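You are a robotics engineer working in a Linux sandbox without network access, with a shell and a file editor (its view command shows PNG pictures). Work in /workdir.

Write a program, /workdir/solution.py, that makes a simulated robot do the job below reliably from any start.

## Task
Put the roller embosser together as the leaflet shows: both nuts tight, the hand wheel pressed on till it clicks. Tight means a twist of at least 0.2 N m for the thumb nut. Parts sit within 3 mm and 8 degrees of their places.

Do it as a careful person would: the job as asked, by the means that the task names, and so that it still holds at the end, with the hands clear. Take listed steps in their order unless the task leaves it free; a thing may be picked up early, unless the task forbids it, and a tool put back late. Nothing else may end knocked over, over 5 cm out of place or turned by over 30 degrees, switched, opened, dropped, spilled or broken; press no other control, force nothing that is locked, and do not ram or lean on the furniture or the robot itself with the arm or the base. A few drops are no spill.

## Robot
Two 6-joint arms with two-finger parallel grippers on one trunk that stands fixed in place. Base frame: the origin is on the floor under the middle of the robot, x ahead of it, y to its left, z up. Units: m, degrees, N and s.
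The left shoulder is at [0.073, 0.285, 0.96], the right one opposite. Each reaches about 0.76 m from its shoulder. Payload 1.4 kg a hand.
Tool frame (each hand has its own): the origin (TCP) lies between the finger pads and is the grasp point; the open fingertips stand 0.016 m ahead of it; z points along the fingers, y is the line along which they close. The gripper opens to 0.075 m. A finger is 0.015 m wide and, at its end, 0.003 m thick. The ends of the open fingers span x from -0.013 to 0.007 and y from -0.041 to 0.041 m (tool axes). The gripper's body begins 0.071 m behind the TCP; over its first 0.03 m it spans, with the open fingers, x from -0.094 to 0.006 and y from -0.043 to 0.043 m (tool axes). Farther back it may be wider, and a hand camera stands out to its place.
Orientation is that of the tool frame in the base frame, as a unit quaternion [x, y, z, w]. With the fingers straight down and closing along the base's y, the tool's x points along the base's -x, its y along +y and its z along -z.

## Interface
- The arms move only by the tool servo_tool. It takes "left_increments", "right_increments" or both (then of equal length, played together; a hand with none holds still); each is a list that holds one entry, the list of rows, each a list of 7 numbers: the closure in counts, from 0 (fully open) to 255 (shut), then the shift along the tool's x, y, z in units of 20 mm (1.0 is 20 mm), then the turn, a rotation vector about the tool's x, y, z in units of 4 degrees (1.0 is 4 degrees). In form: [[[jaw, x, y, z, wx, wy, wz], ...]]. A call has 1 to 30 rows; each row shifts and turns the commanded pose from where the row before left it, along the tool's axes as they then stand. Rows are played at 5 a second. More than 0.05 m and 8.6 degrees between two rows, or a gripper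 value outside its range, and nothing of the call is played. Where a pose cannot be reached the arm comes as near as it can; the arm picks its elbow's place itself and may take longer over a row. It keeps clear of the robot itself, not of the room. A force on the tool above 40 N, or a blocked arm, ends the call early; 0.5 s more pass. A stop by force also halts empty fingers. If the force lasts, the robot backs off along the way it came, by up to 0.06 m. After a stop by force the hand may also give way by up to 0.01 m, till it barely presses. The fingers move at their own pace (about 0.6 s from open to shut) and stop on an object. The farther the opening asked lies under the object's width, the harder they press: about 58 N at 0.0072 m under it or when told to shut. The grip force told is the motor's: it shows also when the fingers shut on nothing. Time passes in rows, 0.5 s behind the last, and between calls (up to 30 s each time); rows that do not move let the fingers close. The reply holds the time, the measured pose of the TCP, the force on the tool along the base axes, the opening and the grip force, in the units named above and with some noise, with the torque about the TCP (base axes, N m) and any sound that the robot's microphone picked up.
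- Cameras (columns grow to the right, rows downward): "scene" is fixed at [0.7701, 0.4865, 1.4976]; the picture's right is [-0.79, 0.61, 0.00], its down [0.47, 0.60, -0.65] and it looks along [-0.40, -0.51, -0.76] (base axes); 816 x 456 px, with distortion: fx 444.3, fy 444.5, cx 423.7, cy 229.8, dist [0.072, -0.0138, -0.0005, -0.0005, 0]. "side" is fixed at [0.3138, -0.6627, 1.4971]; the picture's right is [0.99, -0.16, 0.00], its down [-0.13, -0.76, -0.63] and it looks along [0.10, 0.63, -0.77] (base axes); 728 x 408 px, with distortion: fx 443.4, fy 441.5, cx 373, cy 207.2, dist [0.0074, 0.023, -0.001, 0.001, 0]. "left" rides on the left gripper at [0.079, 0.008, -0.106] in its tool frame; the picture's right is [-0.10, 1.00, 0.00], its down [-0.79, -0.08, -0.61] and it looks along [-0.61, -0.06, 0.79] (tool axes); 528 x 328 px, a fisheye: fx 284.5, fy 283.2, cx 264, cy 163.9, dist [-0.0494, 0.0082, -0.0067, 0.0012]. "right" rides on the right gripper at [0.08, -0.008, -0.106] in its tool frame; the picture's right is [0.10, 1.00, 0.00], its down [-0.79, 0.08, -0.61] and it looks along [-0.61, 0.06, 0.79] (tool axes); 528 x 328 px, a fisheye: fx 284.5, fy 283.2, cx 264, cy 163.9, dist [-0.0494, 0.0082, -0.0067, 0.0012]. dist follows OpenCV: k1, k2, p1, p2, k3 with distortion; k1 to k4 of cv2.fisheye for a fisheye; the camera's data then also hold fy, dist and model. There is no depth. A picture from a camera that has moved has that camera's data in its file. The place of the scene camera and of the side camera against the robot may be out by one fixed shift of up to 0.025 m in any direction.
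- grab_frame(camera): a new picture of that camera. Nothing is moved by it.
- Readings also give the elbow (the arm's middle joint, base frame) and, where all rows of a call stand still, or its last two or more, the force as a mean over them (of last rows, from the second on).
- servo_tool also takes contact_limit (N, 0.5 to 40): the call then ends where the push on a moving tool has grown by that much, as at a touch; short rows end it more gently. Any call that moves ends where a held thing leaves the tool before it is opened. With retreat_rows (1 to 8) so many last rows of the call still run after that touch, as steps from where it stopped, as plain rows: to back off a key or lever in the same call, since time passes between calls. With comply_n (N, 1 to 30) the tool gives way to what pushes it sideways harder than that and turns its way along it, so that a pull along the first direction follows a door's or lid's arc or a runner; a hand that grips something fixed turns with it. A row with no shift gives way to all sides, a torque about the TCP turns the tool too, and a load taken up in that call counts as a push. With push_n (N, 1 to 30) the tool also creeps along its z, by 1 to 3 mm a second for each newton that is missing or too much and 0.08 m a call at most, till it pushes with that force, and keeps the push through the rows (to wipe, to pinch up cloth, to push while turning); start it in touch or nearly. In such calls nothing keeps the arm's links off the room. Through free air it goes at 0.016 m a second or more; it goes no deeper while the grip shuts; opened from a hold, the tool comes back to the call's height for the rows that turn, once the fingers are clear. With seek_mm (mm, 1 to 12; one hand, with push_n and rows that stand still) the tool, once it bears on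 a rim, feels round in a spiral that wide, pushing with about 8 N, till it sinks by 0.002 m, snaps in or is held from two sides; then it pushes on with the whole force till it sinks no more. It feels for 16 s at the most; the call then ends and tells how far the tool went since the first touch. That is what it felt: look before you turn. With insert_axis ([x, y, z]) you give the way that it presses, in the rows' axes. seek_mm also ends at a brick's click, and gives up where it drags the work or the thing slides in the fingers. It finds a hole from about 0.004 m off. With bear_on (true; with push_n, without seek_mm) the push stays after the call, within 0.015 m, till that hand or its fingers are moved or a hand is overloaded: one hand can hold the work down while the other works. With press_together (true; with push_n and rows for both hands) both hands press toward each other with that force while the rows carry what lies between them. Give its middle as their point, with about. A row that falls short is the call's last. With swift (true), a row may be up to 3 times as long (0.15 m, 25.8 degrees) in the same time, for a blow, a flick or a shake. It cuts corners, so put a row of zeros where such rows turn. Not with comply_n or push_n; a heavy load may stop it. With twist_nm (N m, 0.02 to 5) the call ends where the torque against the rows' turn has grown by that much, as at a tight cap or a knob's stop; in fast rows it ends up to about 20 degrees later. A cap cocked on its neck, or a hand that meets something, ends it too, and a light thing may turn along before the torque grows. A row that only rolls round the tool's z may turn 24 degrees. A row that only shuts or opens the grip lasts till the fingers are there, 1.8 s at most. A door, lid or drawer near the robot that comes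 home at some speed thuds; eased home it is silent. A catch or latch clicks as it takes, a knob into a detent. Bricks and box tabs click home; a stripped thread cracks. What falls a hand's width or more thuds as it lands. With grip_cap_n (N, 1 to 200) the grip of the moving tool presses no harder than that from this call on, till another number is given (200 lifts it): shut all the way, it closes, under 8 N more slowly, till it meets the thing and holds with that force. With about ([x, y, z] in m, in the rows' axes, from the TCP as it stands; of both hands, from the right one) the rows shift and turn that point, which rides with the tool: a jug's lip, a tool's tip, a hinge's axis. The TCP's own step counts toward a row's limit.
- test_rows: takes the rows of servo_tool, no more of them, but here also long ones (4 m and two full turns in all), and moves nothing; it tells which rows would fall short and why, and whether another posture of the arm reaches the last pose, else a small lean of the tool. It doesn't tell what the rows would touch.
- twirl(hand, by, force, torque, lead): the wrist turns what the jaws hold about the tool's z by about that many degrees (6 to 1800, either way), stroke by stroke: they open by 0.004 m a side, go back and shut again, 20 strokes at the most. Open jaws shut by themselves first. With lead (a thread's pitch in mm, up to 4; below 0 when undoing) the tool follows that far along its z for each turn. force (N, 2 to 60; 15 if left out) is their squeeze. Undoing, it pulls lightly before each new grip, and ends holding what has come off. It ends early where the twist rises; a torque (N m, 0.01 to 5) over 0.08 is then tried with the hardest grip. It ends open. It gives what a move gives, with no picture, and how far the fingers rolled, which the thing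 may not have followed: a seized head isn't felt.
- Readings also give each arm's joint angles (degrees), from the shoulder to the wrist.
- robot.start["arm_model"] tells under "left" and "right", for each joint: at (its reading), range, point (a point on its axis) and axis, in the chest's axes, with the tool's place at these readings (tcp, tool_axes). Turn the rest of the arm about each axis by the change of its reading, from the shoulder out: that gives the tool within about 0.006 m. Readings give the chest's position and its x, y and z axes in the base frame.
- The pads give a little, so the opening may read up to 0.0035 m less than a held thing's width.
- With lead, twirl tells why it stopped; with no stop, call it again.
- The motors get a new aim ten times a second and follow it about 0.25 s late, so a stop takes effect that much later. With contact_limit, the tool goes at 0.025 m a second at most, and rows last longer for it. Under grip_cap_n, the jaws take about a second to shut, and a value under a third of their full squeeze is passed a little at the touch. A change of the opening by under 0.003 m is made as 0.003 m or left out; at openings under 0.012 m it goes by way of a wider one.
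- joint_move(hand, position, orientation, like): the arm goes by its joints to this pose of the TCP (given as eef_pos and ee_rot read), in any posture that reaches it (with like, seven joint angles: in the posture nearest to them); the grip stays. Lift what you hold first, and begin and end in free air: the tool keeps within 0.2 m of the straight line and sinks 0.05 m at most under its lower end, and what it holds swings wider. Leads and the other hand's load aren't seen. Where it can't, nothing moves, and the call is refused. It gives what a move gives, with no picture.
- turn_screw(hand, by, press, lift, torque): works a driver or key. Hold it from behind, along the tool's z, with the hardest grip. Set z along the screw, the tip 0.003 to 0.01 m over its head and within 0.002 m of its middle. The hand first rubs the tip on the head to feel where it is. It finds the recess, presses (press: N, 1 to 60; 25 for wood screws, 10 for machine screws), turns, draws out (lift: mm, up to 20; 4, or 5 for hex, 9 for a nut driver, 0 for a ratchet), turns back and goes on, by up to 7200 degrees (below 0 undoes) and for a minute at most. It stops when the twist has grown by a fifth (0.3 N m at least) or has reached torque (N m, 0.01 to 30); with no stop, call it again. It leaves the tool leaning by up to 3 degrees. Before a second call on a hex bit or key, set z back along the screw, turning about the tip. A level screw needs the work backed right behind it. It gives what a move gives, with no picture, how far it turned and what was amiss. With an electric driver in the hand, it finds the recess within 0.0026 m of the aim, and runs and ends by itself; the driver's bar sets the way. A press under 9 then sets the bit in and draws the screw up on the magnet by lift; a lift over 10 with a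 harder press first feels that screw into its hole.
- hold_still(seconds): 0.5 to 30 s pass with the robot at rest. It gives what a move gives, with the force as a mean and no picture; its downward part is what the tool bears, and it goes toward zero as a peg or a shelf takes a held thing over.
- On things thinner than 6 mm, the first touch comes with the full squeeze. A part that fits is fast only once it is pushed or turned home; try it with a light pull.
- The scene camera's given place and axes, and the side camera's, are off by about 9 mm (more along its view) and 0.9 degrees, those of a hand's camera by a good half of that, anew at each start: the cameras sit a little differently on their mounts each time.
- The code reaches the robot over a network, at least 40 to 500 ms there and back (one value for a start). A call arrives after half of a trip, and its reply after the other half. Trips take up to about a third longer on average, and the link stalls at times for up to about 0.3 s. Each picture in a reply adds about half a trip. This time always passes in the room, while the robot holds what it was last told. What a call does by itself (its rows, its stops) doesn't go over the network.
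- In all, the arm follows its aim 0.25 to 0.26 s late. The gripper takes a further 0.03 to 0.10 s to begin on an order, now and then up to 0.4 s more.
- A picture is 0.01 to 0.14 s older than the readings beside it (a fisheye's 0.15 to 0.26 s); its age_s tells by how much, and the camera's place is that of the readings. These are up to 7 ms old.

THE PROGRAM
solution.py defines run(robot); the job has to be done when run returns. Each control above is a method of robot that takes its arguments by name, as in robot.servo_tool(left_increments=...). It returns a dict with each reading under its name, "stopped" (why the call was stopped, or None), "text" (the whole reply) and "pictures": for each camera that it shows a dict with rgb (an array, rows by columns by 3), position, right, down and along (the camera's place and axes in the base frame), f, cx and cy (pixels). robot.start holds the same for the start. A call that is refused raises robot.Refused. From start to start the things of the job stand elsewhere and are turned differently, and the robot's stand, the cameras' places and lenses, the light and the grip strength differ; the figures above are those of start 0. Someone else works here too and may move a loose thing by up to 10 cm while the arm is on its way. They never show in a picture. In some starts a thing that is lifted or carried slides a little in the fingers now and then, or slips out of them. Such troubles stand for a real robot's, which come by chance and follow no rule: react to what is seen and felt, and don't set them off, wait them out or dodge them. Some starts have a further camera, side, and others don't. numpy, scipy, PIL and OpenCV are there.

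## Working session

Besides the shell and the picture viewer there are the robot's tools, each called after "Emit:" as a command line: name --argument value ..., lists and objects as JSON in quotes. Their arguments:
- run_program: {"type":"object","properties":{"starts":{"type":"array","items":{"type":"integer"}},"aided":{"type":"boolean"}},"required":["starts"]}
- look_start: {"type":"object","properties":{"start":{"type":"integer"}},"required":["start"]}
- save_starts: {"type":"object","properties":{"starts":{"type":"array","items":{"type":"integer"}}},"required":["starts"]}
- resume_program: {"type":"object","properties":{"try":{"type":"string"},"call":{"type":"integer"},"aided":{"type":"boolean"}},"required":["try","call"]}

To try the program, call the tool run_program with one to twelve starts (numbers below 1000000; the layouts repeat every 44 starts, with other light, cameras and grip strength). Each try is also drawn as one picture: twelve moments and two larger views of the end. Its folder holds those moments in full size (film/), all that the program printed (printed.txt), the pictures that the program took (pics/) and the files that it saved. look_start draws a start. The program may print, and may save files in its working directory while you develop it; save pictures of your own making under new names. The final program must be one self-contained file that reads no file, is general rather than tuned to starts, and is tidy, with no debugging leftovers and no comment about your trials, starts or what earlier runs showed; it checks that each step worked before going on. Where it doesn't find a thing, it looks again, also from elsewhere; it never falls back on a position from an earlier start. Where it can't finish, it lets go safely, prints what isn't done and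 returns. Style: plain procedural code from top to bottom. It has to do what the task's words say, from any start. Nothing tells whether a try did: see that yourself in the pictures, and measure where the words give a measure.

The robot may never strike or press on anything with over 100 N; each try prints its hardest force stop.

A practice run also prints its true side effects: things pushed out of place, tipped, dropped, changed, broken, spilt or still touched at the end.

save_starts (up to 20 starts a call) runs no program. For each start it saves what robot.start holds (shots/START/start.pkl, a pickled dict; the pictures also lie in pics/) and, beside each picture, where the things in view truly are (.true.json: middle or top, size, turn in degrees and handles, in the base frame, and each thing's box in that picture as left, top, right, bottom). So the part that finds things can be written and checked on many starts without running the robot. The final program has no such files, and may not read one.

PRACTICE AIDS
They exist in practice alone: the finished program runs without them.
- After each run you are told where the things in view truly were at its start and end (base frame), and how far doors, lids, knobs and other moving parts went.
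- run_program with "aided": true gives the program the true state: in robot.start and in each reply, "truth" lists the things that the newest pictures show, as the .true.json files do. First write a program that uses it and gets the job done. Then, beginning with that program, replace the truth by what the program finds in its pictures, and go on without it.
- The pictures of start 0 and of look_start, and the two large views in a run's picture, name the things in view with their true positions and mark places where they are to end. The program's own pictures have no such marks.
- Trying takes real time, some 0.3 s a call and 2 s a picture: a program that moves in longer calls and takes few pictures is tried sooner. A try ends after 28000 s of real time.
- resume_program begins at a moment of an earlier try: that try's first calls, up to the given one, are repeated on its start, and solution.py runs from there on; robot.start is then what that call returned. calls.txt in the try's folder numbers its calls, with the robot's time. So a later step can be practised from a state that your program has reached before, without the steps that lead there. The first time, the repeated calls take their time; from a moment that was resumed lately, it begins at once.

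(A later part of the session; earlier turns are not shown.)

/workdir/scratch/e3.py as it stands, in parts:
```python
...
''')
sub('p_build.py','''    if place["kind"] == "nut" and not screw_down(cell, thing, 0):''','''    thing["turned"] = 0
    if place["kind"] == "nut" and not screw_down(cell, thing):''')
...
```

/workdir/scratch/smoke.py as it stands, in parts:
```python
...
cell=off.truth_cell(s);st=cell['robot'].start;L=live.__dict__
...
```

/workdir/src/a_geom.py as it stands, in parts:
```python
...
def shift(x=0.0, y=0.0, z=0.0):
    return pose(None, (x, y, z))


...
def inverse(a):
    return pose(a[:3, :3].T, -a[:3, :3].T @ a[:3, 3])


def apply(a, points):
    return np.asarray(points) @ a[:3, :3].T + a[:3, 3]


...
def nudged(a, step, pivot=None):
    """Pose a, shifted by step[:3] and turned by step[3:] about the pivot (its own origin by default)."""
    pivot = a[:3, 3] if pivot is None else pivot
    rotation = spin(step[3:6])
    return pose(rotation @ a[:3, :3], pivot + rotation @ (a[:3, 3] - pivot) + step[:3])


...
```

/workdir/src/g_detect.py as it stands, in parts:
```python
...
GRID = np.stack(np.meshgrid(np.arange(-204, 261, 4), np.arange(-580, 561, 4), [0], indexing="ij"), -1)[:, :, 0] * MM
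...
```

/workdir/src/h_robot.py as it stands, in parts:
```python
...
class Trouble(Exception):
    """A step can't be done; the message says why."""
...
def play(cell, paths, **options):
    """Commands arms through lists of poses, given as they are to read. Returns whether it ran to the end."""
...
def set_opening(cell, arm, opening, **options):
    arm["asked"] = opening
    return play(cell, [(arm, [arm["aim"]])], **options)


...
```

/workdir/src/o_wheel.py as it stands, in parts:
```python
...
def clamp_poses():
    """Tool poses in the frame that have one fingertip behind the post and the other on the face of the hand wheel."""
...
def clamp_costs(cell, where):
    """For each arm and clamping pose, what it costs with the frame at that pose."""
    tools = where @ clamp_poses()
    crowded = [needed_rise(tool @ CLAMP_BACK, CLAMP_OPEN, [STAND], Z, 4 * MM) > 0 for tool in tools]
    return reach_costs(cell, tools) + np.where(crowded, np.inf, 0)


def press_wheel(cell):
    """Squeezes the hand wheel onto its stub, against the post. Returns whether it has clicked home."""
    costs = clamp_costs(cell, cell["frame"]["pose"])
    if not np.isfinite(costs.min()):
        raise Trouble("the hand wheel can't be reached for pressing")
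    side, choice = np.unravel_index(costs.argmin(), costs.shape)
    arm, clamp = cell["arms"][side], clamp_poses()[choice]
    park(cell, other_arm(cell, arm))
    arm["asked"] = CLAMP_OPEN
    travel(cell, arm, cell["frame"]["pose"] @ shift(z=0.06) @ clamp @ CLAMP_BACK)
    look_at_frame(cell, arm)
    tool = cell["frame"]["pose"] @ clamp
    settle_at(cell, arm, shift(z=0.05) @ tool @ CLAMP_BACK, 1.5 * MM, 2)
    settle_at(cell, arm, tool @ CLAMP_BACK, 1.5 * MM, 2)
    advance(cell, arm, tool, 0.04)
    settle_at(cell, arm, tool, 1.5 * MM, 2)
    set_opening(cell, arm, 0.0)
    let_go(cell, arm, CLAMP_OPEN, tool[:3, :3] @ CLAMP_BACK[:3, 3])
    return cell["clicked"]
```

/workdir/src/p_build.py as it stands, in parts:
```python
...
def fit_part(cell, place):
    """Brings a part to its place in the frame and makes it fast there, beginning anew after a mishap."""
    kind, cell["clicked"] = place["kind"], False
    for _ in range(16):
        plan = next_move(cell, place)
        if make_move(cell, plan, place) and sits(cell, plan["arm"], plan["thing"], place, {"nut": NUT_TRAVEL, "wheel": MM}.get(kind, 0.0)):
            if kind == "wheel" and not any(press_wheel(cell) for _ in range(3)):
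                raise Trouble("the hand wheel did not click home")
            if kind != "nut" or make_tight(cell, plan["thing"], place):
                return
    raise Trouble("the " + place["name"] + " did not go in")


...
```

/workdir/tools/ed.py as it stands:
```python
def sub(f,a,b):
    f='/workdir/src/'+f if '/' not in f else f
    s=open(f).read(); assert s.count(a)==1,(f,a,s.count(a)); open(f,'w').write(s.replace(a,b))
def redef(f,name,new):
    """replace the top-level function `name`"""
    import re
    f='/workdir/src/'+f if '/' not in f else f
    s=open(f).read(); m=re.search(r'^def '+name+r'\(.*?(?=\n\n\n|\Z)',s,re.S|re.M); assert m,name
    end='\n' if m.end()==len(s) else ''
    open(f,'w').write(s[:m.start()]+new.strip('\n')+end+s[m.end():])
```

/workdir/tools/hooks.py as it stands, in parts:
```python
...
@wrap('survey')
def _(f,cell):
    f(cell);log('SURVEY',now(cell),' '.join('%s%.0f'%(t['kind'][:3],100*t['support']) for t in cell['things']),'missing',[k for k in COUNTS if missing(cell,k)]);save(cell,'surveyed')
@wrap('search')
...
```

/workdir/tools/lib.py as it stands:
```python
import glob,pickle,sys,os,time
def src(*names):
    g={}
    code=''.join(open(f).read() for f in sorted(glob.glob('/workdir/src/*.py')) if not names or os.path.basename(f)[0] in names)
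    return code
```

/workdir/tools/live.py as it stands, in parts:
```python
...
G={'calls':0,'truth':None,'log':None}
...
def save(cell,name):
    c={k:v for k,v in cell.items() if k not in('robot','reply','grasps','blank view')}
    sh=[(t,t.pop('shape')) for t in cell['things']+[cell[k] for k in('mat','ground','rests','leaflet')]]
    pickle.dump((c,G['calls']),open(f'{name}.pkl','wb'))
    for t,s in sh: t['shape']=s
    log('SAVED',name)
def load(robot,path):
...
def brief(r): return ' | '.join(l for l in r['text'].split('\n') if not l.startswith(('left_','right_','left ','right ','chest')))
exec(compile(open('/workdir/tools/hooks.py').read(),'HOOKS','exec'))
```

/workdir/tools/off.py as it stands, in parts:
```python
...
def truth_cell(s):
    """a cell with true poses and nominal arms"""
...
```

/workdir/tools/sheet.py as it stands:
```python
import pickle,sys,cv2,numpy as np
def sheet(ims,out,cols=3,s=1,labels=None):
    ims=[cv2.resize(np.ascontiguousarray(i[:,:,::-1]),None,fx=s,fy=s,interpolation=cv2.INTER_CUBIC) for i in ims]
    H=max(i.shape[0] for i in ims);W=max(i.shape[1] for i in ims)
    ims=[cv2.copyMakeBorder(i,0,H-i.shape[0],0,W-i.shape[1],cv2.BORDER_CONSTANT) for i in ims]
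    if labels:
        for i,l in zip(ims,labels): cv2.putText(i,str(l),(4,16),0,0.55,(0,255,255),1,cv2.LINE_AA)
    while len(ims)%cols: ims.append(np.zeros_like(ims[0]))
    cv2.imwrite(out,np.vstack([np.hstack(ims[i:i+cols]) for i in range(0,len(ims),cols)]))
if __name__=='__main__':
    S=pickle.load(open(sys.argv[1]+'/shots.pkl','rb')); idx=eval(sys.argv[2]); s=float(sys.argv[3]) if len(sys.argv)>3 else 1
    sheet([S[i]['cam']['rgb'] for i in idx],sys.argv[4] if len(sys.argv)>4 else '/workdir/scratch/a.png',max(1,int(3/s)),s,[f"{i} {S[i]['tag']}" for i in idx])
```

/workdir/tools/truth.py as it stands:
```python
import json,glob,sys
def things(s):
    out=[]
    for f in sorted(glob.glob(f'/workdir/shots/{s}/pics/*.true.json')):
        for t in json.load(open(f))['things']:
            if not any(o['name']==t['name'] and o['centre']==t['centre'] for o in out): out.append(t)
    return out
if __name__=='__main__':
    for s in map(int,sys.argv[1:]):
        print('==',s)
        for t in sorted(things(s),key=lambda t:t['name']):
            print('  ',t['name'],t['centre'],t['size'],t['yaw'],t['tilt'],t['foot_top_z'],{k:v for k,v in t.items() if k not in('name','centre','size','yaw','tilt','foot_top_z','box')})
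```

```bash
cd /workdir && python3 - <<'E'
import cv2,numpy as np,glob
fs=sorted(glob.glob('runs/035_start1/6[4-6]*.jpg'));print(fs)
ims=[cv2.imread(f) for f in fs[-3:]]
cv2.imwrite('scratch/v.png',np.hstack([i[100:560,300:800] for i in ims]))
E
grep "wheel" runs/035_start1/log.txt | head -3; python3 - <<'E'
import pickle
for n in ('646_check_wheel','649_look','660_look'):
    d=pickle.load(open(f'/workdir/runs/035_start1/{n}.view','rb'))
    print(n,[(t['name'],t['centre'],t['yaw'],t['tilt']) for t in d['truth'] if t['name'] in('hand wheel','rubber roller','embosser frame')])
E
```

```text
['runs/035_start1/642_wheel.jpg', 'runs/035_start1/646_check_wheel.jpg', 'runs/035_start1/649_look.jpg', 'runs/035_start1/660_look.jpg']
[607] ==== SEAT 14 hand wheel t=1006
[607] PLAN wheel t=1006 cpu 0.0 right cost 17 moves 1 rise 0.0 open 62 w 48 skew 0
[646] SAVED wheel646
646_check_wheel [('embosser frame', [0.449, 0.047, 0.805], 124.0, 0), ('rubber roller', [0.429, 0.043, 0.787], 33.0, 90), ('hand wheel', [0.375, 0.125, 0.786], 33.0, 90)]
649_look [('embosser frame', [0.449, 0.047, 0.805], 124.0, 0), ('rubber roller', [0.429, 0.043, 0.787], 33.0, 90), ('hand wheel', [0.375, 0.125, 0.786], 33.0, 90)]
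660_look [('embosser frame', [0.449, 0.047, 0.805], 123.0, 0), ('rubber roller', [0.43, 0.044, 0.787], 33.0, 90), ('hand wheel', [0.376, 0.125, 0.786], 34.0, 90)]
```

View /workdir/scratch/v.png

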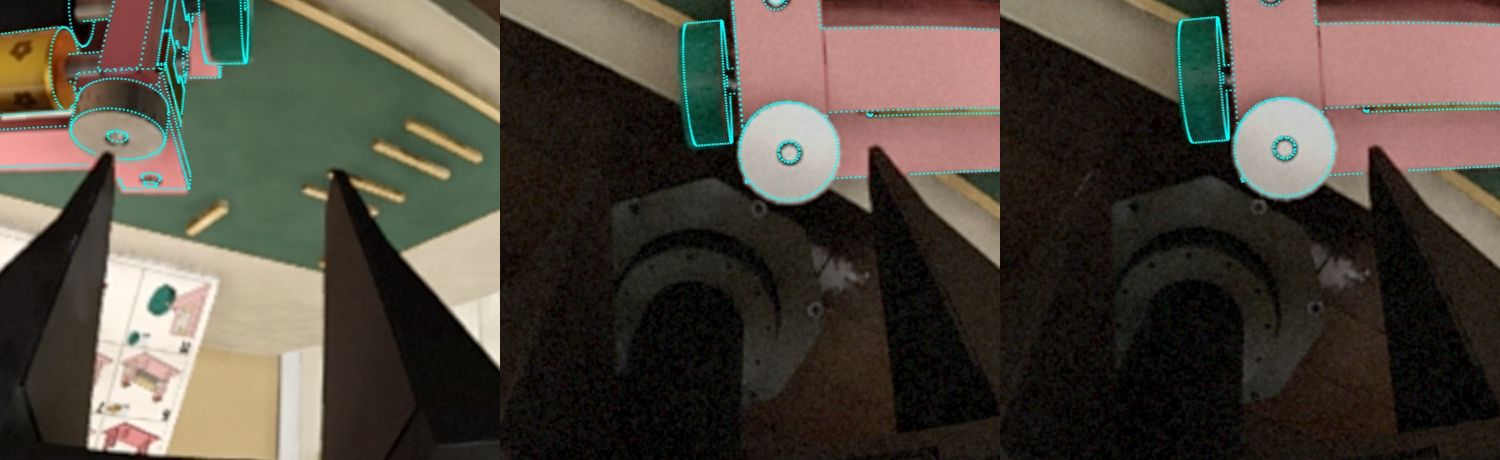

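```bash
cd /workdir && grep -l "left the tool\|SLIP" runs/*/log.txt runs/*/printed.txt runs/*/calls.txt 2>/dev/null; grep -h "left the tool\|SLIP" runs/*/log.txt runs/*/printed.txt 2>/dev/null | cut -c1-200 | head; echo; grep -c "take True" runs/*/log.txt | awk -F: '$2>0{printf "%s:%s ", $1,$2}' | sed 's/runs\///g; s/\/log.txt//g'; echo; grep "hover False" runs/*/log.txt | cut -c1-150; head -5 runs/035_start1/calls.txt; cat src/g_detect.py
```

```text
runs/023_start32/log.txt
runs/032_start8/log.txt
runs/034_start13/log.txt
[128] STOPPED servo_tool stopped in row 10 (left hand): the held thing left the tool; the commanded pose is now the measured one
[128] turned 12 w 0.0241 f 11.2 lag [ 0. -0. -0.  0.  0.  0.] F [-0.5, 0.4, -0.9] T [-0.04, 0.01, -0.04] w 0.0 stopped in row 10 (left hand): the held thing left the tool; the commanded pose is now th
[132] STOPPED servo_tool stopped in row 6 (left hand): the held thing left the tool; the commanded pose is now the measured one
[132] turned 13 w 0.0237 f 11.8 lag [ 0.  0. -0.  0.  0.  0.] F [-3.4, 0.0, -0.9] T [-0.06, -0.09, -0.04] w 0.0 stopped in row 6 (left hand): the held thing left the tool; the commanded pose is now th
[82] STOPPED servo_tool stopped in row 3 (right hand): the held thing left the tool; the commanded pose is now the measured one
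[82]        lag [ 0.  0. -0.  0.  0.  0.] F [1.1, 0.6, -1.7] T [0.01, -0.05, 0.01] w 0.0023 stopped in row 3 (right hand): the held thing left the tool; the commanded pose is now the measured one
[453] STOPPED servo_tool stopped in row 9 (right hand): the held thing left the tool; the commanded pose is now the measured one
[453]        lag [ 0. -0.  0.  0.  0.  0.] F [-0.5, 0.7, 1.0] T [0.04, -0.04, 0.02] w 0.0205 stopped in row 9 (right hand): the held thing left the tool; the commanded pose is now the measured one

014_start32:1 027_start2:10 027_start5:1 027_start7:4 027_start8:13 029_start2:12 029_start5:17 029_start7:15 029_start8:15 033_start13:1 033_start17:1 033_start23:1 033_start43:1 034_start13:14 034_start17:15 034_start23:15 034_start43:15 035_start1:18 035_start13:16 035_start3:17 035_start39:19 
runs/017_start32/log.txt:[106] hover False 0.12 [-2.55  1.65 -0.07  0.   -0.   -2.61] beyond [ 0.06  0.01 -0.26 -0.06  0.03  0.05]
runs/017_start32/log.txt:[108] hover False 0.15 [ 1.85  0.6   0.    0.   -0.   -2.39] beyond [ 0.46  0.37  0.12  0.14 -0.14 -0.02]
runs/017_start32/log.txt:[110] hover False 0.15 [-0.45 -0.74  0.01 -0.    0.   -0.3 ] beyond [ 0.46 -0.    0.38 -0.02 -0.13  0.  ]
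runs/027_start5/log.txt:[73] hover False 0.04 [ 14.52   8.62   5.56 -68.08 148.3   -7.34] beyond [-2.06 -0.47 -1.6  -0.08  0.5   0.01]
runs/027_start5/log.txt:[79] hover False 0.15 [-15.97  -7.73   3.38 -84.08  37.48  36.3 ] beyond [-1.83  2.27 -1.73  0.18  0.63  0.31]
runs/027_start5/log.txt:[86] hover False 0.25 [ -2.54 -12.02  -8.84  77.47 -52.46 -47.42] beyond [-3.06 -1.12 -2.54  0.17  0.31 -0.35]
runs/027_start5/log.txt:[94] hover False 0.29 [ -3.54 -15.54  -8.72 -66.23  71.83 -68.16] beyond [ 2.78  1.1  -0.66  0.12 -0.14  0.35]
runs/027_start5/log.txt:[111] hover False 0.33 [  5.55  -0.02  -0.36   3.8  179.97  -0.  ] beyond [-0.71  0.2  -1.08  0.09  0.26 -0.03]
runs/027_start5/log.txt:[121] hover False 0.30 [  5.46   1.8   -0.25   1.3  180.01  -0.  ] beyond [-0.36  1.27 -0.99  0.16  0.27  0.14]
runs/033_start17/log.txt:[41] hover False 0.11 [  8.73 -13.61   2.64 -81.37  61.8  -83.57] match 0.67 beyond [-1.06 -0.71  0.88 -0.19 -0.1  -0.07]
runs/034_start23/log.txt:[43] hover False 0.07 [ -8.02  14.15   9.08 -81.49 -53.74  67.8 ] match 0.63 beyond [-0.4  -2.38 -0.51 -0.08 -0.04 -0.12]
1 2.9 s servo_tool
2 3.2 s grab_frame
3 3.6 s grab_frame
4 6.5 s servo_tool
5 6.7 s grab_frame


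# ---------------------------------------------------------------- finding the parts

# Mean and scatter of log(red / green), log(blue / green) and log(brightness), with the table top as white.
COLOURS = {"frame": ((0.62, 0.16, -0.05), (0.22, 0.09, 0.45)), "bridge": ((0.56, 0.15, 0.0), (0.2, 0.09, 0.4)),
           "pad": ((1.45, -0.15, -0.3), (0.33, 0.15, 0.7)), "half": ((0.16, -0.92, -0.3), (0.15, 0.3, 0.9)),
           "flower": ((0.19, -1.05, -0.1), (0.13, 0.32, 0.5)), "wheel": ((-1.3, -0.02, -0.6), (0.33, 0.12, 0.6)),
           "rubber": ((0.03, 0.0, -2.05), (0.14, 0.14, 0.45)), "double": ((0.02, -0.1, -0.5), (0.12, 0.14, 0.65)),
           "nut": ((-0.06, 0.09, 0.1), (0.08, 0.11, 0.5)), "feed": ((-0.04, 0.04, 0.3), (0.06, 0.07, 0.3)),
           "mat": ((-0.36, -0.16, -0.92), (0.09, 0.08, 0.32)), "wood": ((0.11, -0.3, -0.15), (0.07, 0.13, 0.3))}
# The ways a part can lie, each with the turn about the vertical after which it looks the same.
UPRIGHT, ON_SIDE, ON_END = np.eye(4), turn(Y, 90), turn(X, 90)
LIES = {"half": [(UPRIGHT, 180), (turn(X, 180), 180), (ON_SIDE, 360), (ON_END, 360)],
        "double": [(UPRIGHT, 180), (ON_SIDE, 180), (ON_END, 180)], "pad": [(UPRIGHT, 180), (ON_SIDE, 180), (ON_END, 180)],
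        "nut": [(UPRIGHT, 1), (ON_END, 180)], "wheel": [(UPRIGHT, 180), (ON_SIDE, 1)],
        "frame": [(UPRIGHT, 360)], "rubber": [(UPRIGHT, 360)], "flower": [(UPRIGHT, 180)],
        "bridge": [(UPRIGHT, 180)], "feed": [(UPRIGHT, 180)]}
# The share of its edges that the pictures have to bear out for a part to count as found.
LEAST_SUPPORT = {"frame": 0.27, "bridge": 0.36, "rubber": 0.23, "flower": 0.22, "feed": 0.36, "wheel": 0.33,
                 "pad": 0.33, "half": 0.33, "double": 0.38, "nut": 0.52}
STUB = np.outer(np.arange(96, 110), X) * MM
GRID = np.stack(np.meshgrid(np.arange(-204, 261, 4), np.arange(-580, 561, 4), [0], indexing="ij"), -1)[:, :, 0] * MM


def beyond_mat(cell, points):
    """How far outside the mat's edge the points lie, along the mat's x and y."""
    return np.abs(apply(inverse(cell["mat"]["pose"]), points)[..., :2]) - MAT_HALF * MM


def ground_height(cell, points):
    return cell["mat"]["pose"][2, 3] - MAT_THICKNESS * MM * (beyond_mat(cell, points).max(-1) > 0)


def resting(cell, kind, where):
    """The pose moved up or down till the part's lowest corners are on the ground."""
    corners = apply(where, SHAPES[kind]["corners"])
    lowest = corners[:, 2].min()
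    return shift(z=ground_height(cell, corners[corners[:, 2] < lowest + 1.5 * MM].mean(0)) - lowest) @ where


def bell(features, mean, scatter):
    return np.exp(-0.5 * np.square((features - np.float32(mean)) / np.float32(scatter)) @ np.ones(3, np.float32)) / np.float32(np.prod(scatter))


def colour_features(view):
    logs = np.log(balanced(view) + 0.04)
    features = np.dstack([logs[..., 0] - logs[..., 1], logs[..., 2] - logs[..., 1], logs.max(2)])
    features[view["rgb"].max(2) > 245, 1] *= 1.5
    return features


def study_colours(cell, view, sought=None):
    """Adds to a view its colour features, how likely each pixel is bare ground, and which pixels nothing known covers."""
    features = colour_features(view)
    rows, columns = features.shape[:2]
    coarse = np.stack(np.meshgrid(np.arange(0.5, columns, 2), np.arange(0.5, rows, 2)), -1)
    view["rays"] = sight_lines(view["lens"], coarse)
    ground = on_plane(view["camera"], view["rays"], cell["mat"]["pose"][2, 3])
    outside = cv2.resize(beyond_mat(cell, ground).max(1).reshape(coarse.shape[:2]), (columns, rows))
    table, small = np.zeros(3, np.float32), features[::4, ::4]
    for scatter in ((0.08, 0.08, 0.35), (0.04, 0.05, 0.15)):
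        weights = (bell(small, table, scatter) * (outside[::4, ::4] > 0))[:, :, None] + np.float32(1e-3)
        table = cv2.GaussianBlur(small * weights, (0, 0), 6) / cv2.GaussianBlur(weights, (0, 0), 6)[:, :, None]
    view["features"] = features.astype(np.float16)
    view["ground"] = ((outside > -3 * MM) * bell(features, cv2.resize(table, (columns, rows)), (0.035, 0.045, 0.11))
                      + (outside < 3 * MM) * bell(features, *COLOURS["mat"])
                      + np.where(np.abs(outside + 3 * MM) < 8 * MM, 1, 0.03) * bell(features, *COLOURS["wood"])).astype(np.float32)
    view["open"] = np.ones(coarse.shape[:2], np.float32)
    cover(view, gripper_shape(view["opening"])["pieces"][:7], view["camera"] @ inverse(view["arm"]["mount"]), 0.2)
    for thing in [cell["rests"], STAND] + cell["things"]:
        if thing is not sought:
            cover(view, thing["shape"]["pieces"], thing["pose"], thing["shape"]["radius"])


def cover(view, pieces, where, radius):
    """Marks the pixels that show these convex pieces."""
    camera = inverse(where) @ view["camera"]
    rays = view["rays"] @ camera[:3, :3].T
    near = np.flatnonzero(np.linalg.norm(np.cross(rays, camera[:3, 3]), axis=1) < radius + 2 * MM)
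    view["open"].flat[near[blocked(pieces, camera[:3, 3] + rays[near], camera[:3, 3], 1.5 * MM)]] = 0


def evidence(view, kind):
    """For each pixel, from -1 (surely not the colour of this kind of part) to 1 (surely so)."""
    own = bell(view["features"].astype(np.float32), *COLOURS[kind])
    return cv2.morphologyEx((own - view["ground"] - 1) / (own + view["ground"] + 1), cv2.MORPH_OPEN, np.ones((3, 3)))


def openness(view, pixels):
    return sample(view["open"], pixels / 2 - 0.25) * in_picture(view, pixels)


def from_above(cell, views, images, height):
    """What the images show on the grid, at a height over the ground, and how well each place is seen."""
    points = apply(cell["mat"]["pose"], GRID.reshape(-1, 3))
    points[:, 2] = ground_height(cell, points) + height
    total, weights = 0, 1e-9
    for view, image in zip(views, images):
        local = apply(inverse(view["camera"]), points)
        pixels = project(view["lens"], local)
        weight = openness(view, pixels) * (0.3 / np.linalg.norm(local, axis=1)) ** 5
        total, weights = total + weight * sample(image, pixels), weights + weight
    return ((total - 0.02) / (weights + 0.02)).reshape(GRID.shape[:2]).astype(np.float32), weights.reshape(GRID.shape[:2])


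def orientations(kind):
    step = 15 if SHAPES[kind]["radius"] < 0.04 else 4
    return [turn(Z, yaw) @ lie for lie, period in LIES[kind] for yaw in range(0, period, step)]


def likely_places(cell, views, images, kind, count):
    """Places where a patch has the part's colour and outline from above, each with the orientations that suit it."""
    shape, turns = SHAPES[kind], orientations(kind)
    above = from_above(cell, views, images, {"double": 20, "wheel": 24, "rubber": 18, "flower": 18}.get(kind, 10) * MM)[0]
    if kind not in ("frame", "bridge"):
        length = 19 if shape["radius"] < 0.04 else 45
        above -= np.maximum(*[cv2.morphologyEx(above, cv2.MORPH_OPEN, np.ones(size)) for size in ((1, length), (length, 1))]) + 1
    half, scores = int(shape["radius"] / (4 * MM)) + 3, []
    skin = shape["skin"][np.abs(shape["skin"][:, 0]) < (0.05 if kind in ROLLERS else 1)]
    for where in turns:
        inside = np.zeros((2 * half + 1, 2 * half + 1), np.float32)
        inside[tuple((half + apply(where, skin)[:, :2] / (4 * MM)).round().astype(int).T)] = 1
        around = cv2.dilate(inside, np.ones((5, 5))) - inside
        scores.append(cv2.filter2D(above, -1, inside / inside.sum() - 0.4 * around / around.sum()).astype(np.float16))
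    scores = np.array(scores)
    best, places = scores.max(0).astype(float), []
    best[(GRID[..., 0] > 0.172) & (GRID[..., 1] > -0.36) & (GRID[..., 1] < 0.12 + 0.12 * (shape["radius"] < 0.04))] = -9
    while len(places) < count and best.max() > -0.45:
        row, column = np.unravel_index(best.argmax(), best.shape)
        local = scores[:, row, column]
        suited = local > local.max() - (0.16 if shape["radius"] > 0.04 else 9)
        turned = pose(cell["mat"]["pose"][:3, :3])
        places.append((apply(cell["mat"]["pose"], GRID[row, column]), [turned @ where for where, keep in zip(turns, suited) if keep]))
        best[np.linalg.norm(GRID - GRID[row, column], axis=2) < max(0.022, 0.4 * shape["radius"])] = -9
    return places


def best_views(views, place, count):
    """The numbers of the views that show a place best."""
    marks = []
    for view in views:
        local = apply(inverse(view["camera"]), place + 0.015 * np.array([X + Z, Z - X, Y + Z, Z - Y, Z]))
        marks.append(openness(view, project(view["lens"], local)).mean() ** 2 / np.linalg.norm(local[-1]) ** 2)
    return [k for k in np.argsort(marks)[::-1][:count] if marks[k] > 0.2 * max(marks)]


def rate_pose(view, field, image, kind, where, moves):
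    """How well edges and colour bear out a part at this pose plus each of the moves, and how much of it is in view."""
    shape, in_camera = SHAPES[kind], inverse(view["camera"]) @ where
    eye, moves = inverse(in_camera)[:3, 3], moves @ view["camera"][:3, :3]
    edges = drawn_edges(view, in_camera, *outline(shape, eye), shape["step"])
    if edges["length"].sum() < 30:
        return np.zeros(len(moves)), np.zeros(len(moves)), 0.0
    edges = thinned(edges, 48 if shape["radius"] < 0.04 else 120)
    weights = openness(view, edges["pixels"]) / len(edges["pixels"])
    lines = agreement(field, edges["pixels"] + np.einsum("nij,mj->mni", edges["drift"], moves), edges["normals"]) @ weights
    facing = (shape["normals"] * unit(eye - shape["skin"])).sum(1).clip(0)
    if kind in ROLLERS:
        facing *= np.abs(shape["skin"][:, 0]) < 0.049
    chosen = np.searchsorted(np.cumsum(facing), spaced(0, facing.sum(), facing.sum() / 40))
    pixels, slope = project(view["lens"], apply(in_camera, shape["skin"][chosen]), True)
    colour = sample(image, pixels + np.einsum("nij,mj->mni", slope, moves)) @ openness(view, pixels) / len(pixels)
    return lines, colour, weights.sum()


def leaning(cell, kind, place, turns):
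    """The orientations, and those that the part takes where it hangs over the edge of the mat."""
    beyond = beyond_mat(cell, place)
    if abs(beyond.max()) > 0.024 or SHAPES[kind]["radius"] > 0.04:
        return turns
    outward = cell["mat"]["pose"][:3, beyond.argmax()]
    axis = np.cross(Z, outward * np.sign(outward @ (place - cell["mat"]["pose"][:3, 3])))
    return turns + [turn(axis, tilt) @ where for tilt in (20, 31, 43) for where in turns if abs(where[2, 1]) < 0.5]


def settle(cell, views, thing, others, reaches=(3, 3, 2)):
    """Fits a part that lies on the ground; a part that comes out nearly level is fitted again as level."""
    kind = thing["kind"]
    raised, tilted = kind in ("bridge", "feed"), kind == "bridge" or np.abs(thing["pose"][2, :3]).max() < np.cos(np.radians(1))
    for _ in range(2):
        thing["spread"] = spread_of((4 * MM, 4 * MM, (5 if raised else 0.8) * MM), (6, 6, 8) if tilted else (0.3, 0.3, 8))
        adjust(views, [thing], reaches, others)
        axis = np.abs(thing["pose"][2, :3]).argmax()
        up = thing["pose"][:3, axis] * np.sign(thing["pose"][2, axis])
        if kind != "bridge" and angle_between(up, Z) < 7:
            thing["pose"], tilted = nudged(thing["pose"], np.r_[0, 0, 0, np.cross(up, Z)]), False
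        if _ == 0 and not raised:
            thing["pose"] = resting(cell, kind, thing["pose"])


def merit(thing):
    """The length of a fitted thing's edges that is borne out, less what chance would give."""
    return thing["seen"] * (thing["support"] - 0.24)


def bareness(views, points):
    """How much the views show of bare ground where these points are and just beside them."""
    total = 0.0
    for view in views:
        pixels = project(view["lens"], apply(inverse(view["camera"]), points))
        bare = cv2.erode(view["ground"] / (view["ground"] + 20), np.ones((3, 3)))
        total += (sample(bare, pixels) - 0.5) @ openness(view, pixels)
    return total


def with_groove(view, found, before):
    """The pose of a half bearing, turned over if need be: the wall of its groove shows dark red, its back doesn't."""
    eye = unit((inverse(found) @ view["camera"])[:3, 3])
    if abs(eye[0]) > 0.7:
        return found
    if abs(eye[2]) < 0.5 or abs(eye[1]) < 0.25 * abs(eye[2]):
        return found if found[:3, 2] @ before[:3, 2] > 0 else found @ turn(X, 180)
    facing = found if eye[2] > 0 else found @ turn(X, 180)
    top = np.array([[(x, y, 7) for x in range(-7, 8, 2)] for y in np.r_[-8.3, 8.3, -4.2:4.3:1.2]]) * MM
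    pixels = project(view["lens"], apply(inverse(view["camera"]) @ facing, top.reshape(-1, 3))).reshape(len(top), -1, 2)
    logs = np.log(sample(cv2.GaussianBlur(view["rgb"], (0, 0), 0.5).astype(np.float32), pixels) + 6)
    redness = np.median(logs[..., 0] - logs[..., 1], axis=1)
    return facing if (redness[2:-1] + redness[3:]).max() - redness[:2].sum() > 0.36 else facing @ turn(X, 180)


def fit_at(cell, views, images, kind, place, turns, others, reach=0.008):
    """The part near a place that suits the views best, with its mark, or None."""
    chosen = best_views(views, place, 3)
    if not chosen:
        return None
    views, images = [views[k] for k in chosen], [images[k] for k in chosen]
    nearness = min(np.linalg.norm(view["camera"][:3, 3] - place) for view in views)
    fields = [line_field(view, 1.6 if nearness > 0.22 else 2.2) for view in views]
    colour_weight = 0.08 if kind == "double" else 0.25
    heights = {"bridge": (0, 4, 8, 12), "feed": (0, 8)}.get(kind, (0,))
    moves = np.stack(np.meshgrid(*[np.arange(-reach, reach + 1e-6, 2 * MM)] * 2, np.array(heights) * MM), -1).reshape(-1, 3)

    def rate(where, steps):
        lines, colour, seen = zip(*[rate_pose(*shown, kind, where, steps) for shown in zip(views, fields, images)])
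        return sum(lines) / (sum(seen) + 0.1), sum(colour) / (sum(seen) + 0.1)

    guesses, fitted = [], []
    for where in leaning(cell, kind, place, turns):
        where = resting(cell, kind, shift(*place) @ where)
        lines, colour = rate(where, moves)
        marks = lines + colour_weight * colour
        guesses.append((marks.max(), shift(*moves[marks.argmax()]) @ where))
    for _, where in sorted(guesses, key=lambda guess: -guess[0])[:5]:
        thing = make_thing(kind, where, spread_of((3 * MM, 3 * MM, 4 * MM), (9, 5, 2)))
        if kind in ROLLERS + ("bridge",):
            thing["spread"] = spread_of((3 * MM, 3 * MM, 4 * MM), (10, 5, 2) if kind == "bridge" else (0.1, 0.3, 2), where[:3, :3])
            search_thing(views, thing, others)
        settle(cell, views, thing, others)
        thing["colour"] = rate(thing["pose"], np.zeros((1, 3)))[1][0]
        fitted.append(thing)
    best = max(fitted, key=lambda thing: merit(thing) / fitted[0]["seen"] + colour_weight * thing["colour"])
    if kind == "half":
        over = make_thing(kind, best["pose"] @ turn(X, 180))
        settle(cell, views, over, others)
        best = dict(max(best, over, key=merit), colour=best["colour"])
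    if kind == "rubber" and bareness(views, apply(best["pose"], STUB)) > bareness(views, apply(best["pose"], -STUB)):
        best["pose"] = best["pose"] @ turn(Z, 180)
        settle(cell, views, best, others)
    return best


def overlap(a, b):
    """Whether two parts would be in each other's place."""
    return (distance_to(b["shape"]["pieces"], apply(inverse(b["pose"]) @ a["pose"], a["shape"]["skin"])) < 0).mean() > 0.04
```

```bash
cd /workdir && export OMP_NUM_THREADS=1 OPENBLAS_NUM_THREADS=1 && cat > scratch/e1.py <<'E'
import sys; sys.path[:0]=['/workdir/tools']
from off import *
P=[]
for s in range(44):
    c=truth_cell(s)
    for t in c['things']: P.append(np.r_[apply(inverse(c['mat']['pose']),t['pose'][:3,3])*1000,s])
P=np.array(P);print(P.min(0),P.max(0));print(np.sort(P[:,0])[:10],np.sort(P[:,0])[-10:],np.sort(P[:,1])[:10],np.sort(P[:,1])[-10:])
# top view of the table from the scene camera
import json
ims=[]
for s in (0,3,16,39,20,28):
    c=truth_cell(s);st=pickle.load(open(f'shots/{s}/start.pkl','rb'));p=st['pictures']['scene']
    g=np.stack(np.meshgrid(np.arange(-300,400,3),np.arange(-900,700,3),[-9],indexing='ij'),-1)[:,:,0]*MM
    w=apply(c['mat']['pose'],g.reshape(-1,3));loc=(w-p['position'])@np.array([p['right'],p['down'],p['along']]).T
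    u,_=cv2.projectPoints(loc,np.zeros(3),np.zeros(3),np.array([[p['f'],0,p['cx']],[0,p.get('fy',p['f']),p['cy']],[0,0,1]]),np.array(p.get('dist',[0]*5),float))
    u=u.reshape(g.shape[:2]+(2,)).astype(np.float32);im=cv2.remap(p['rgb'],u[...,0],u[...,1],1)
    for x in (-204,-150): im[(x+300)//3,::4]=(0,255,255)
    ims.append(im)
cv2.imwrite('scratch/v.png',np.vstack([np.hstack(ims[i:i+2]) for i in (0,2,4)])[:,:,::-1])
E
python3 scratch/e1.py
```

```text
[-184.93 -490.99   -4.      0.  ] [165. 347.  24.  43.]
[-184.93 -179.   -173.   -168.   -165.   -164.   -161.   -156.   -155.48 -151.  ] [142.11 144.   144.   147.   151.   158.   160.   164.   164.22 165.  ] [-490.99 -444.62 -442.43 -441.93 -439.28 -436.58 -434.02 -433.55 -433.21 -432.24] [323.99 325.   328.   328.   331.94 333.   333.   339.   340.   347.  ]
```

View /workdir/scratch/v.png

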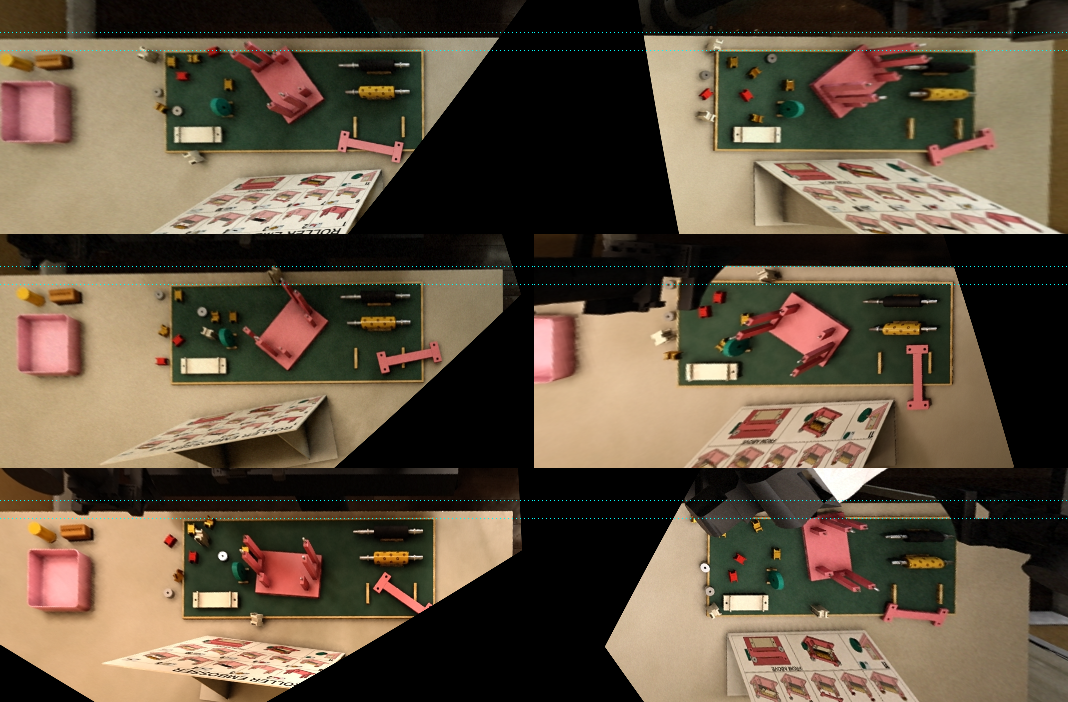

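```bash
cd /workdir && export OMP_NUM_THREADS=1 OPENBLAS_NUM_THREADS=1 && python3 - <<'E'
import sys; sys.path[:0]=['tools']
from ed import *
sub('g_detect.py',"    while len(places) < count and best.max() > -0.45:","    best[GRID[..., 0] < -0.19] = -9\n    while len(places) < count and best.max() > -0.45:")
sub('o_wheel.py','''def press_wheel(cell):
    """Squeezes the hand wheel onto its stub, against the post. Returns whether it has clicked home."""
    costs = clamp_costs(cell, cell["frame"]["pose"])
    if not np.isfinite(costs.min()):
        raise Trouble("the hand wheel can't be reached for pressing")
    side, choice = np.unravel_index(costs.argmin(), costs.shape)
    arm, clamp = cell["arms"][side], clamp_poses()[choice]
''','''def press_wheel(cell, attempt):
    """Squeezes the hand wheel onto its stub, against the post, in another way at each attempt. Returns whether it has clicked home."""
    costs = clamp_costs(cell, cell["frame"]["pose"])
    if not np.isfinite(costs.min()):
        raise Trouble("the hand wheel can't be reached for pressing")
    side, choice = np.unravel_index(np.argsort(costs, None)[attempt % (costs < costs.min() + 25).sum()], costs.shape)
    arm, clamp = cell["arms"][side], shift(y=-0.4 * attempt * MM) @ clamp_poses()[choice]
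''')
sub('o_wheel.py','''    set_opening(cell, arm, 0.0)
    let_go''','''    set_opening(cell, arm, 0.0)
    if not cell["clicked"]:
        rocking = [nudged(arm["aim"], np.r_[np.zeros(3), np.radians(degrees) * Z], apply(arm["aim"], 0.012 * Z)) for degrees in (2, 4, 0, -2, -4, 0)]
        play(cell, [(arm, rocking)])
    let_go''')
sub('p_build.py',"not any(press_wheel(cell) for _ in range(3))","not any(press_wheel(cell, attempt) for attempt in range(6))")
sub('/workdir/tools/hooks.py',"""def _(f,cell):
    save(cell,'wheel%d'%G['calls']);G['loud']=1;r=f(cell);""","""def _(f,cell,n):
    save(cell,'wheel%d'%G['calls']);G['loud']=1;r=f(cell,n);""")
E
python3 scratch/smoke.py 3 0.1 1 | tail -3; cat scratch/smoke.py | head -50
```

```text
[380] PRESSED True t=320
[381] END t=325 cpu 16

# runs the program's logic against a kinematic fake; vision results are forced. usage: smoke.py layout failure_rate seed
import sys,os; sys.path[:0]=['/workdir/tools']
os.makedirs('/tmp/smoke',exist_ok=True);os.chdir('/tmp/smoke')
import live
from live import *
import off,random
s,P,seed=int(sys.argv[1]),float(sys.argv[2]),int(sys.argv[3]);random.seed(seed)
cell=off.truth_cell(s);st=cell['robot'].start;L=live.__dict__
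for a in cell['arms']: a['white']=np.array([200.,200,200])
for t in cell['things']: t['support']=.5
bad=lambda w=1: random.random()<P*w
class Fake:
    Refused=RuntimeError;start=st
    def __init__(s): s.p={a['hand']:a['read'] for a in cell['arms']};s.w={'left':.075,'right':.075};s.t=0;s.n=0
    def rep(s,stopped=None,text=''):
        r=dict(text=text,stopped=stopped,time_s=s.t)
        for h,p in s.p.items(): r.update({h+'_eef_pos':p[:3,3],h+'_ee_rot':Rotation.from_matrix(p[:3,:3]).as_quat(),h+'_grip_width':s.w[h],h+'_wrist_force':[0,0,0],h+'_wrist_torque':[0,0,.4]})
        return r
    def servo_tool(s,**k):
        stop=None
        for a in cell['arms']:
            h=a['hand']
            for row in k.get(h+'_increments',[[]])[0]:
                assert len(row)==7 and np.isfinite(row).all()
                f=3 if k.get('swift') else 1
                assert np.linalg.norm(row[1:4])*.02<=.05*f and np.linalg.norm(row[4:])*4<=8.6*f,row
                s.p[h]=s.p[h]@pose(spin(np.radians(4*np.array(row[4:]))),.02*np.array(row[1:4]));s.t+=.2
                s.w[h]=max(.075*(1-row[0]/255),(G.get('w') or 0)*(0 if bad(.004) else 1))
        if 'twist_nm' in k: s.n+=1;stop='twist' if s.n%5==0 else None
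        return s.rep(stop,'heard: snap' if G.get('press') and not bad() else '')
    def grab_frame(s,camera):
        a=cell['arms'][camera=='right'];c=s.p[camera]@a['given mount']
        return {'text':'','pictures':{camera:dict(st['pictures'][camera],right=c[:3,0],down=c[:3,1],along=c[:3,2],position=c[:3,3])}}
L['shot']=L['keep']=L['save']=lambda *a,**k:None
L['search_step']=lambda *a,**k:np.zeros(6)
def adjust_(views,things,*a,**k):
    for t in things: t['support']=.05 if bad(.3) else .6-30*(np.linalg.norm(t['pose'][:3,3]-(cell['frame']['pose']@G['S']['pose'])[:3,3])*G['fit'] if G.get('fit') else 0);t['seen']=300;t['colour']=0
L['adjust']=adjust_;L['colour_share']=lambda *a:1.
L['settle']=lambda c,v,g,*a,**k:adjust_(v,[g])
L['fit_at']=lambda *a,**k:None;L['with_groove']=lambda v,a,b:b
def survey_(c): pass
L['survey']=survey_;L['make_cell']=lambda r:(cell.update(robot=r),take_in(cell,F.rep()),cell)[2]
spare=[make_thing(t['kind'],t['pose']) for t in cell['things']]
def find_parts_(c,v,kind,n=0):
    if missing(c,kind) and not bad():
        o=[t for t in spare if t['kind']==kind and not any(overlap(t,u) for u in c['things'])]
        if o: c['things'].append(make_thing(kind,o[0]['pose']))
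L['find_parts']=find_parts_
def flag(name,key,val):
    f=L[name]
```

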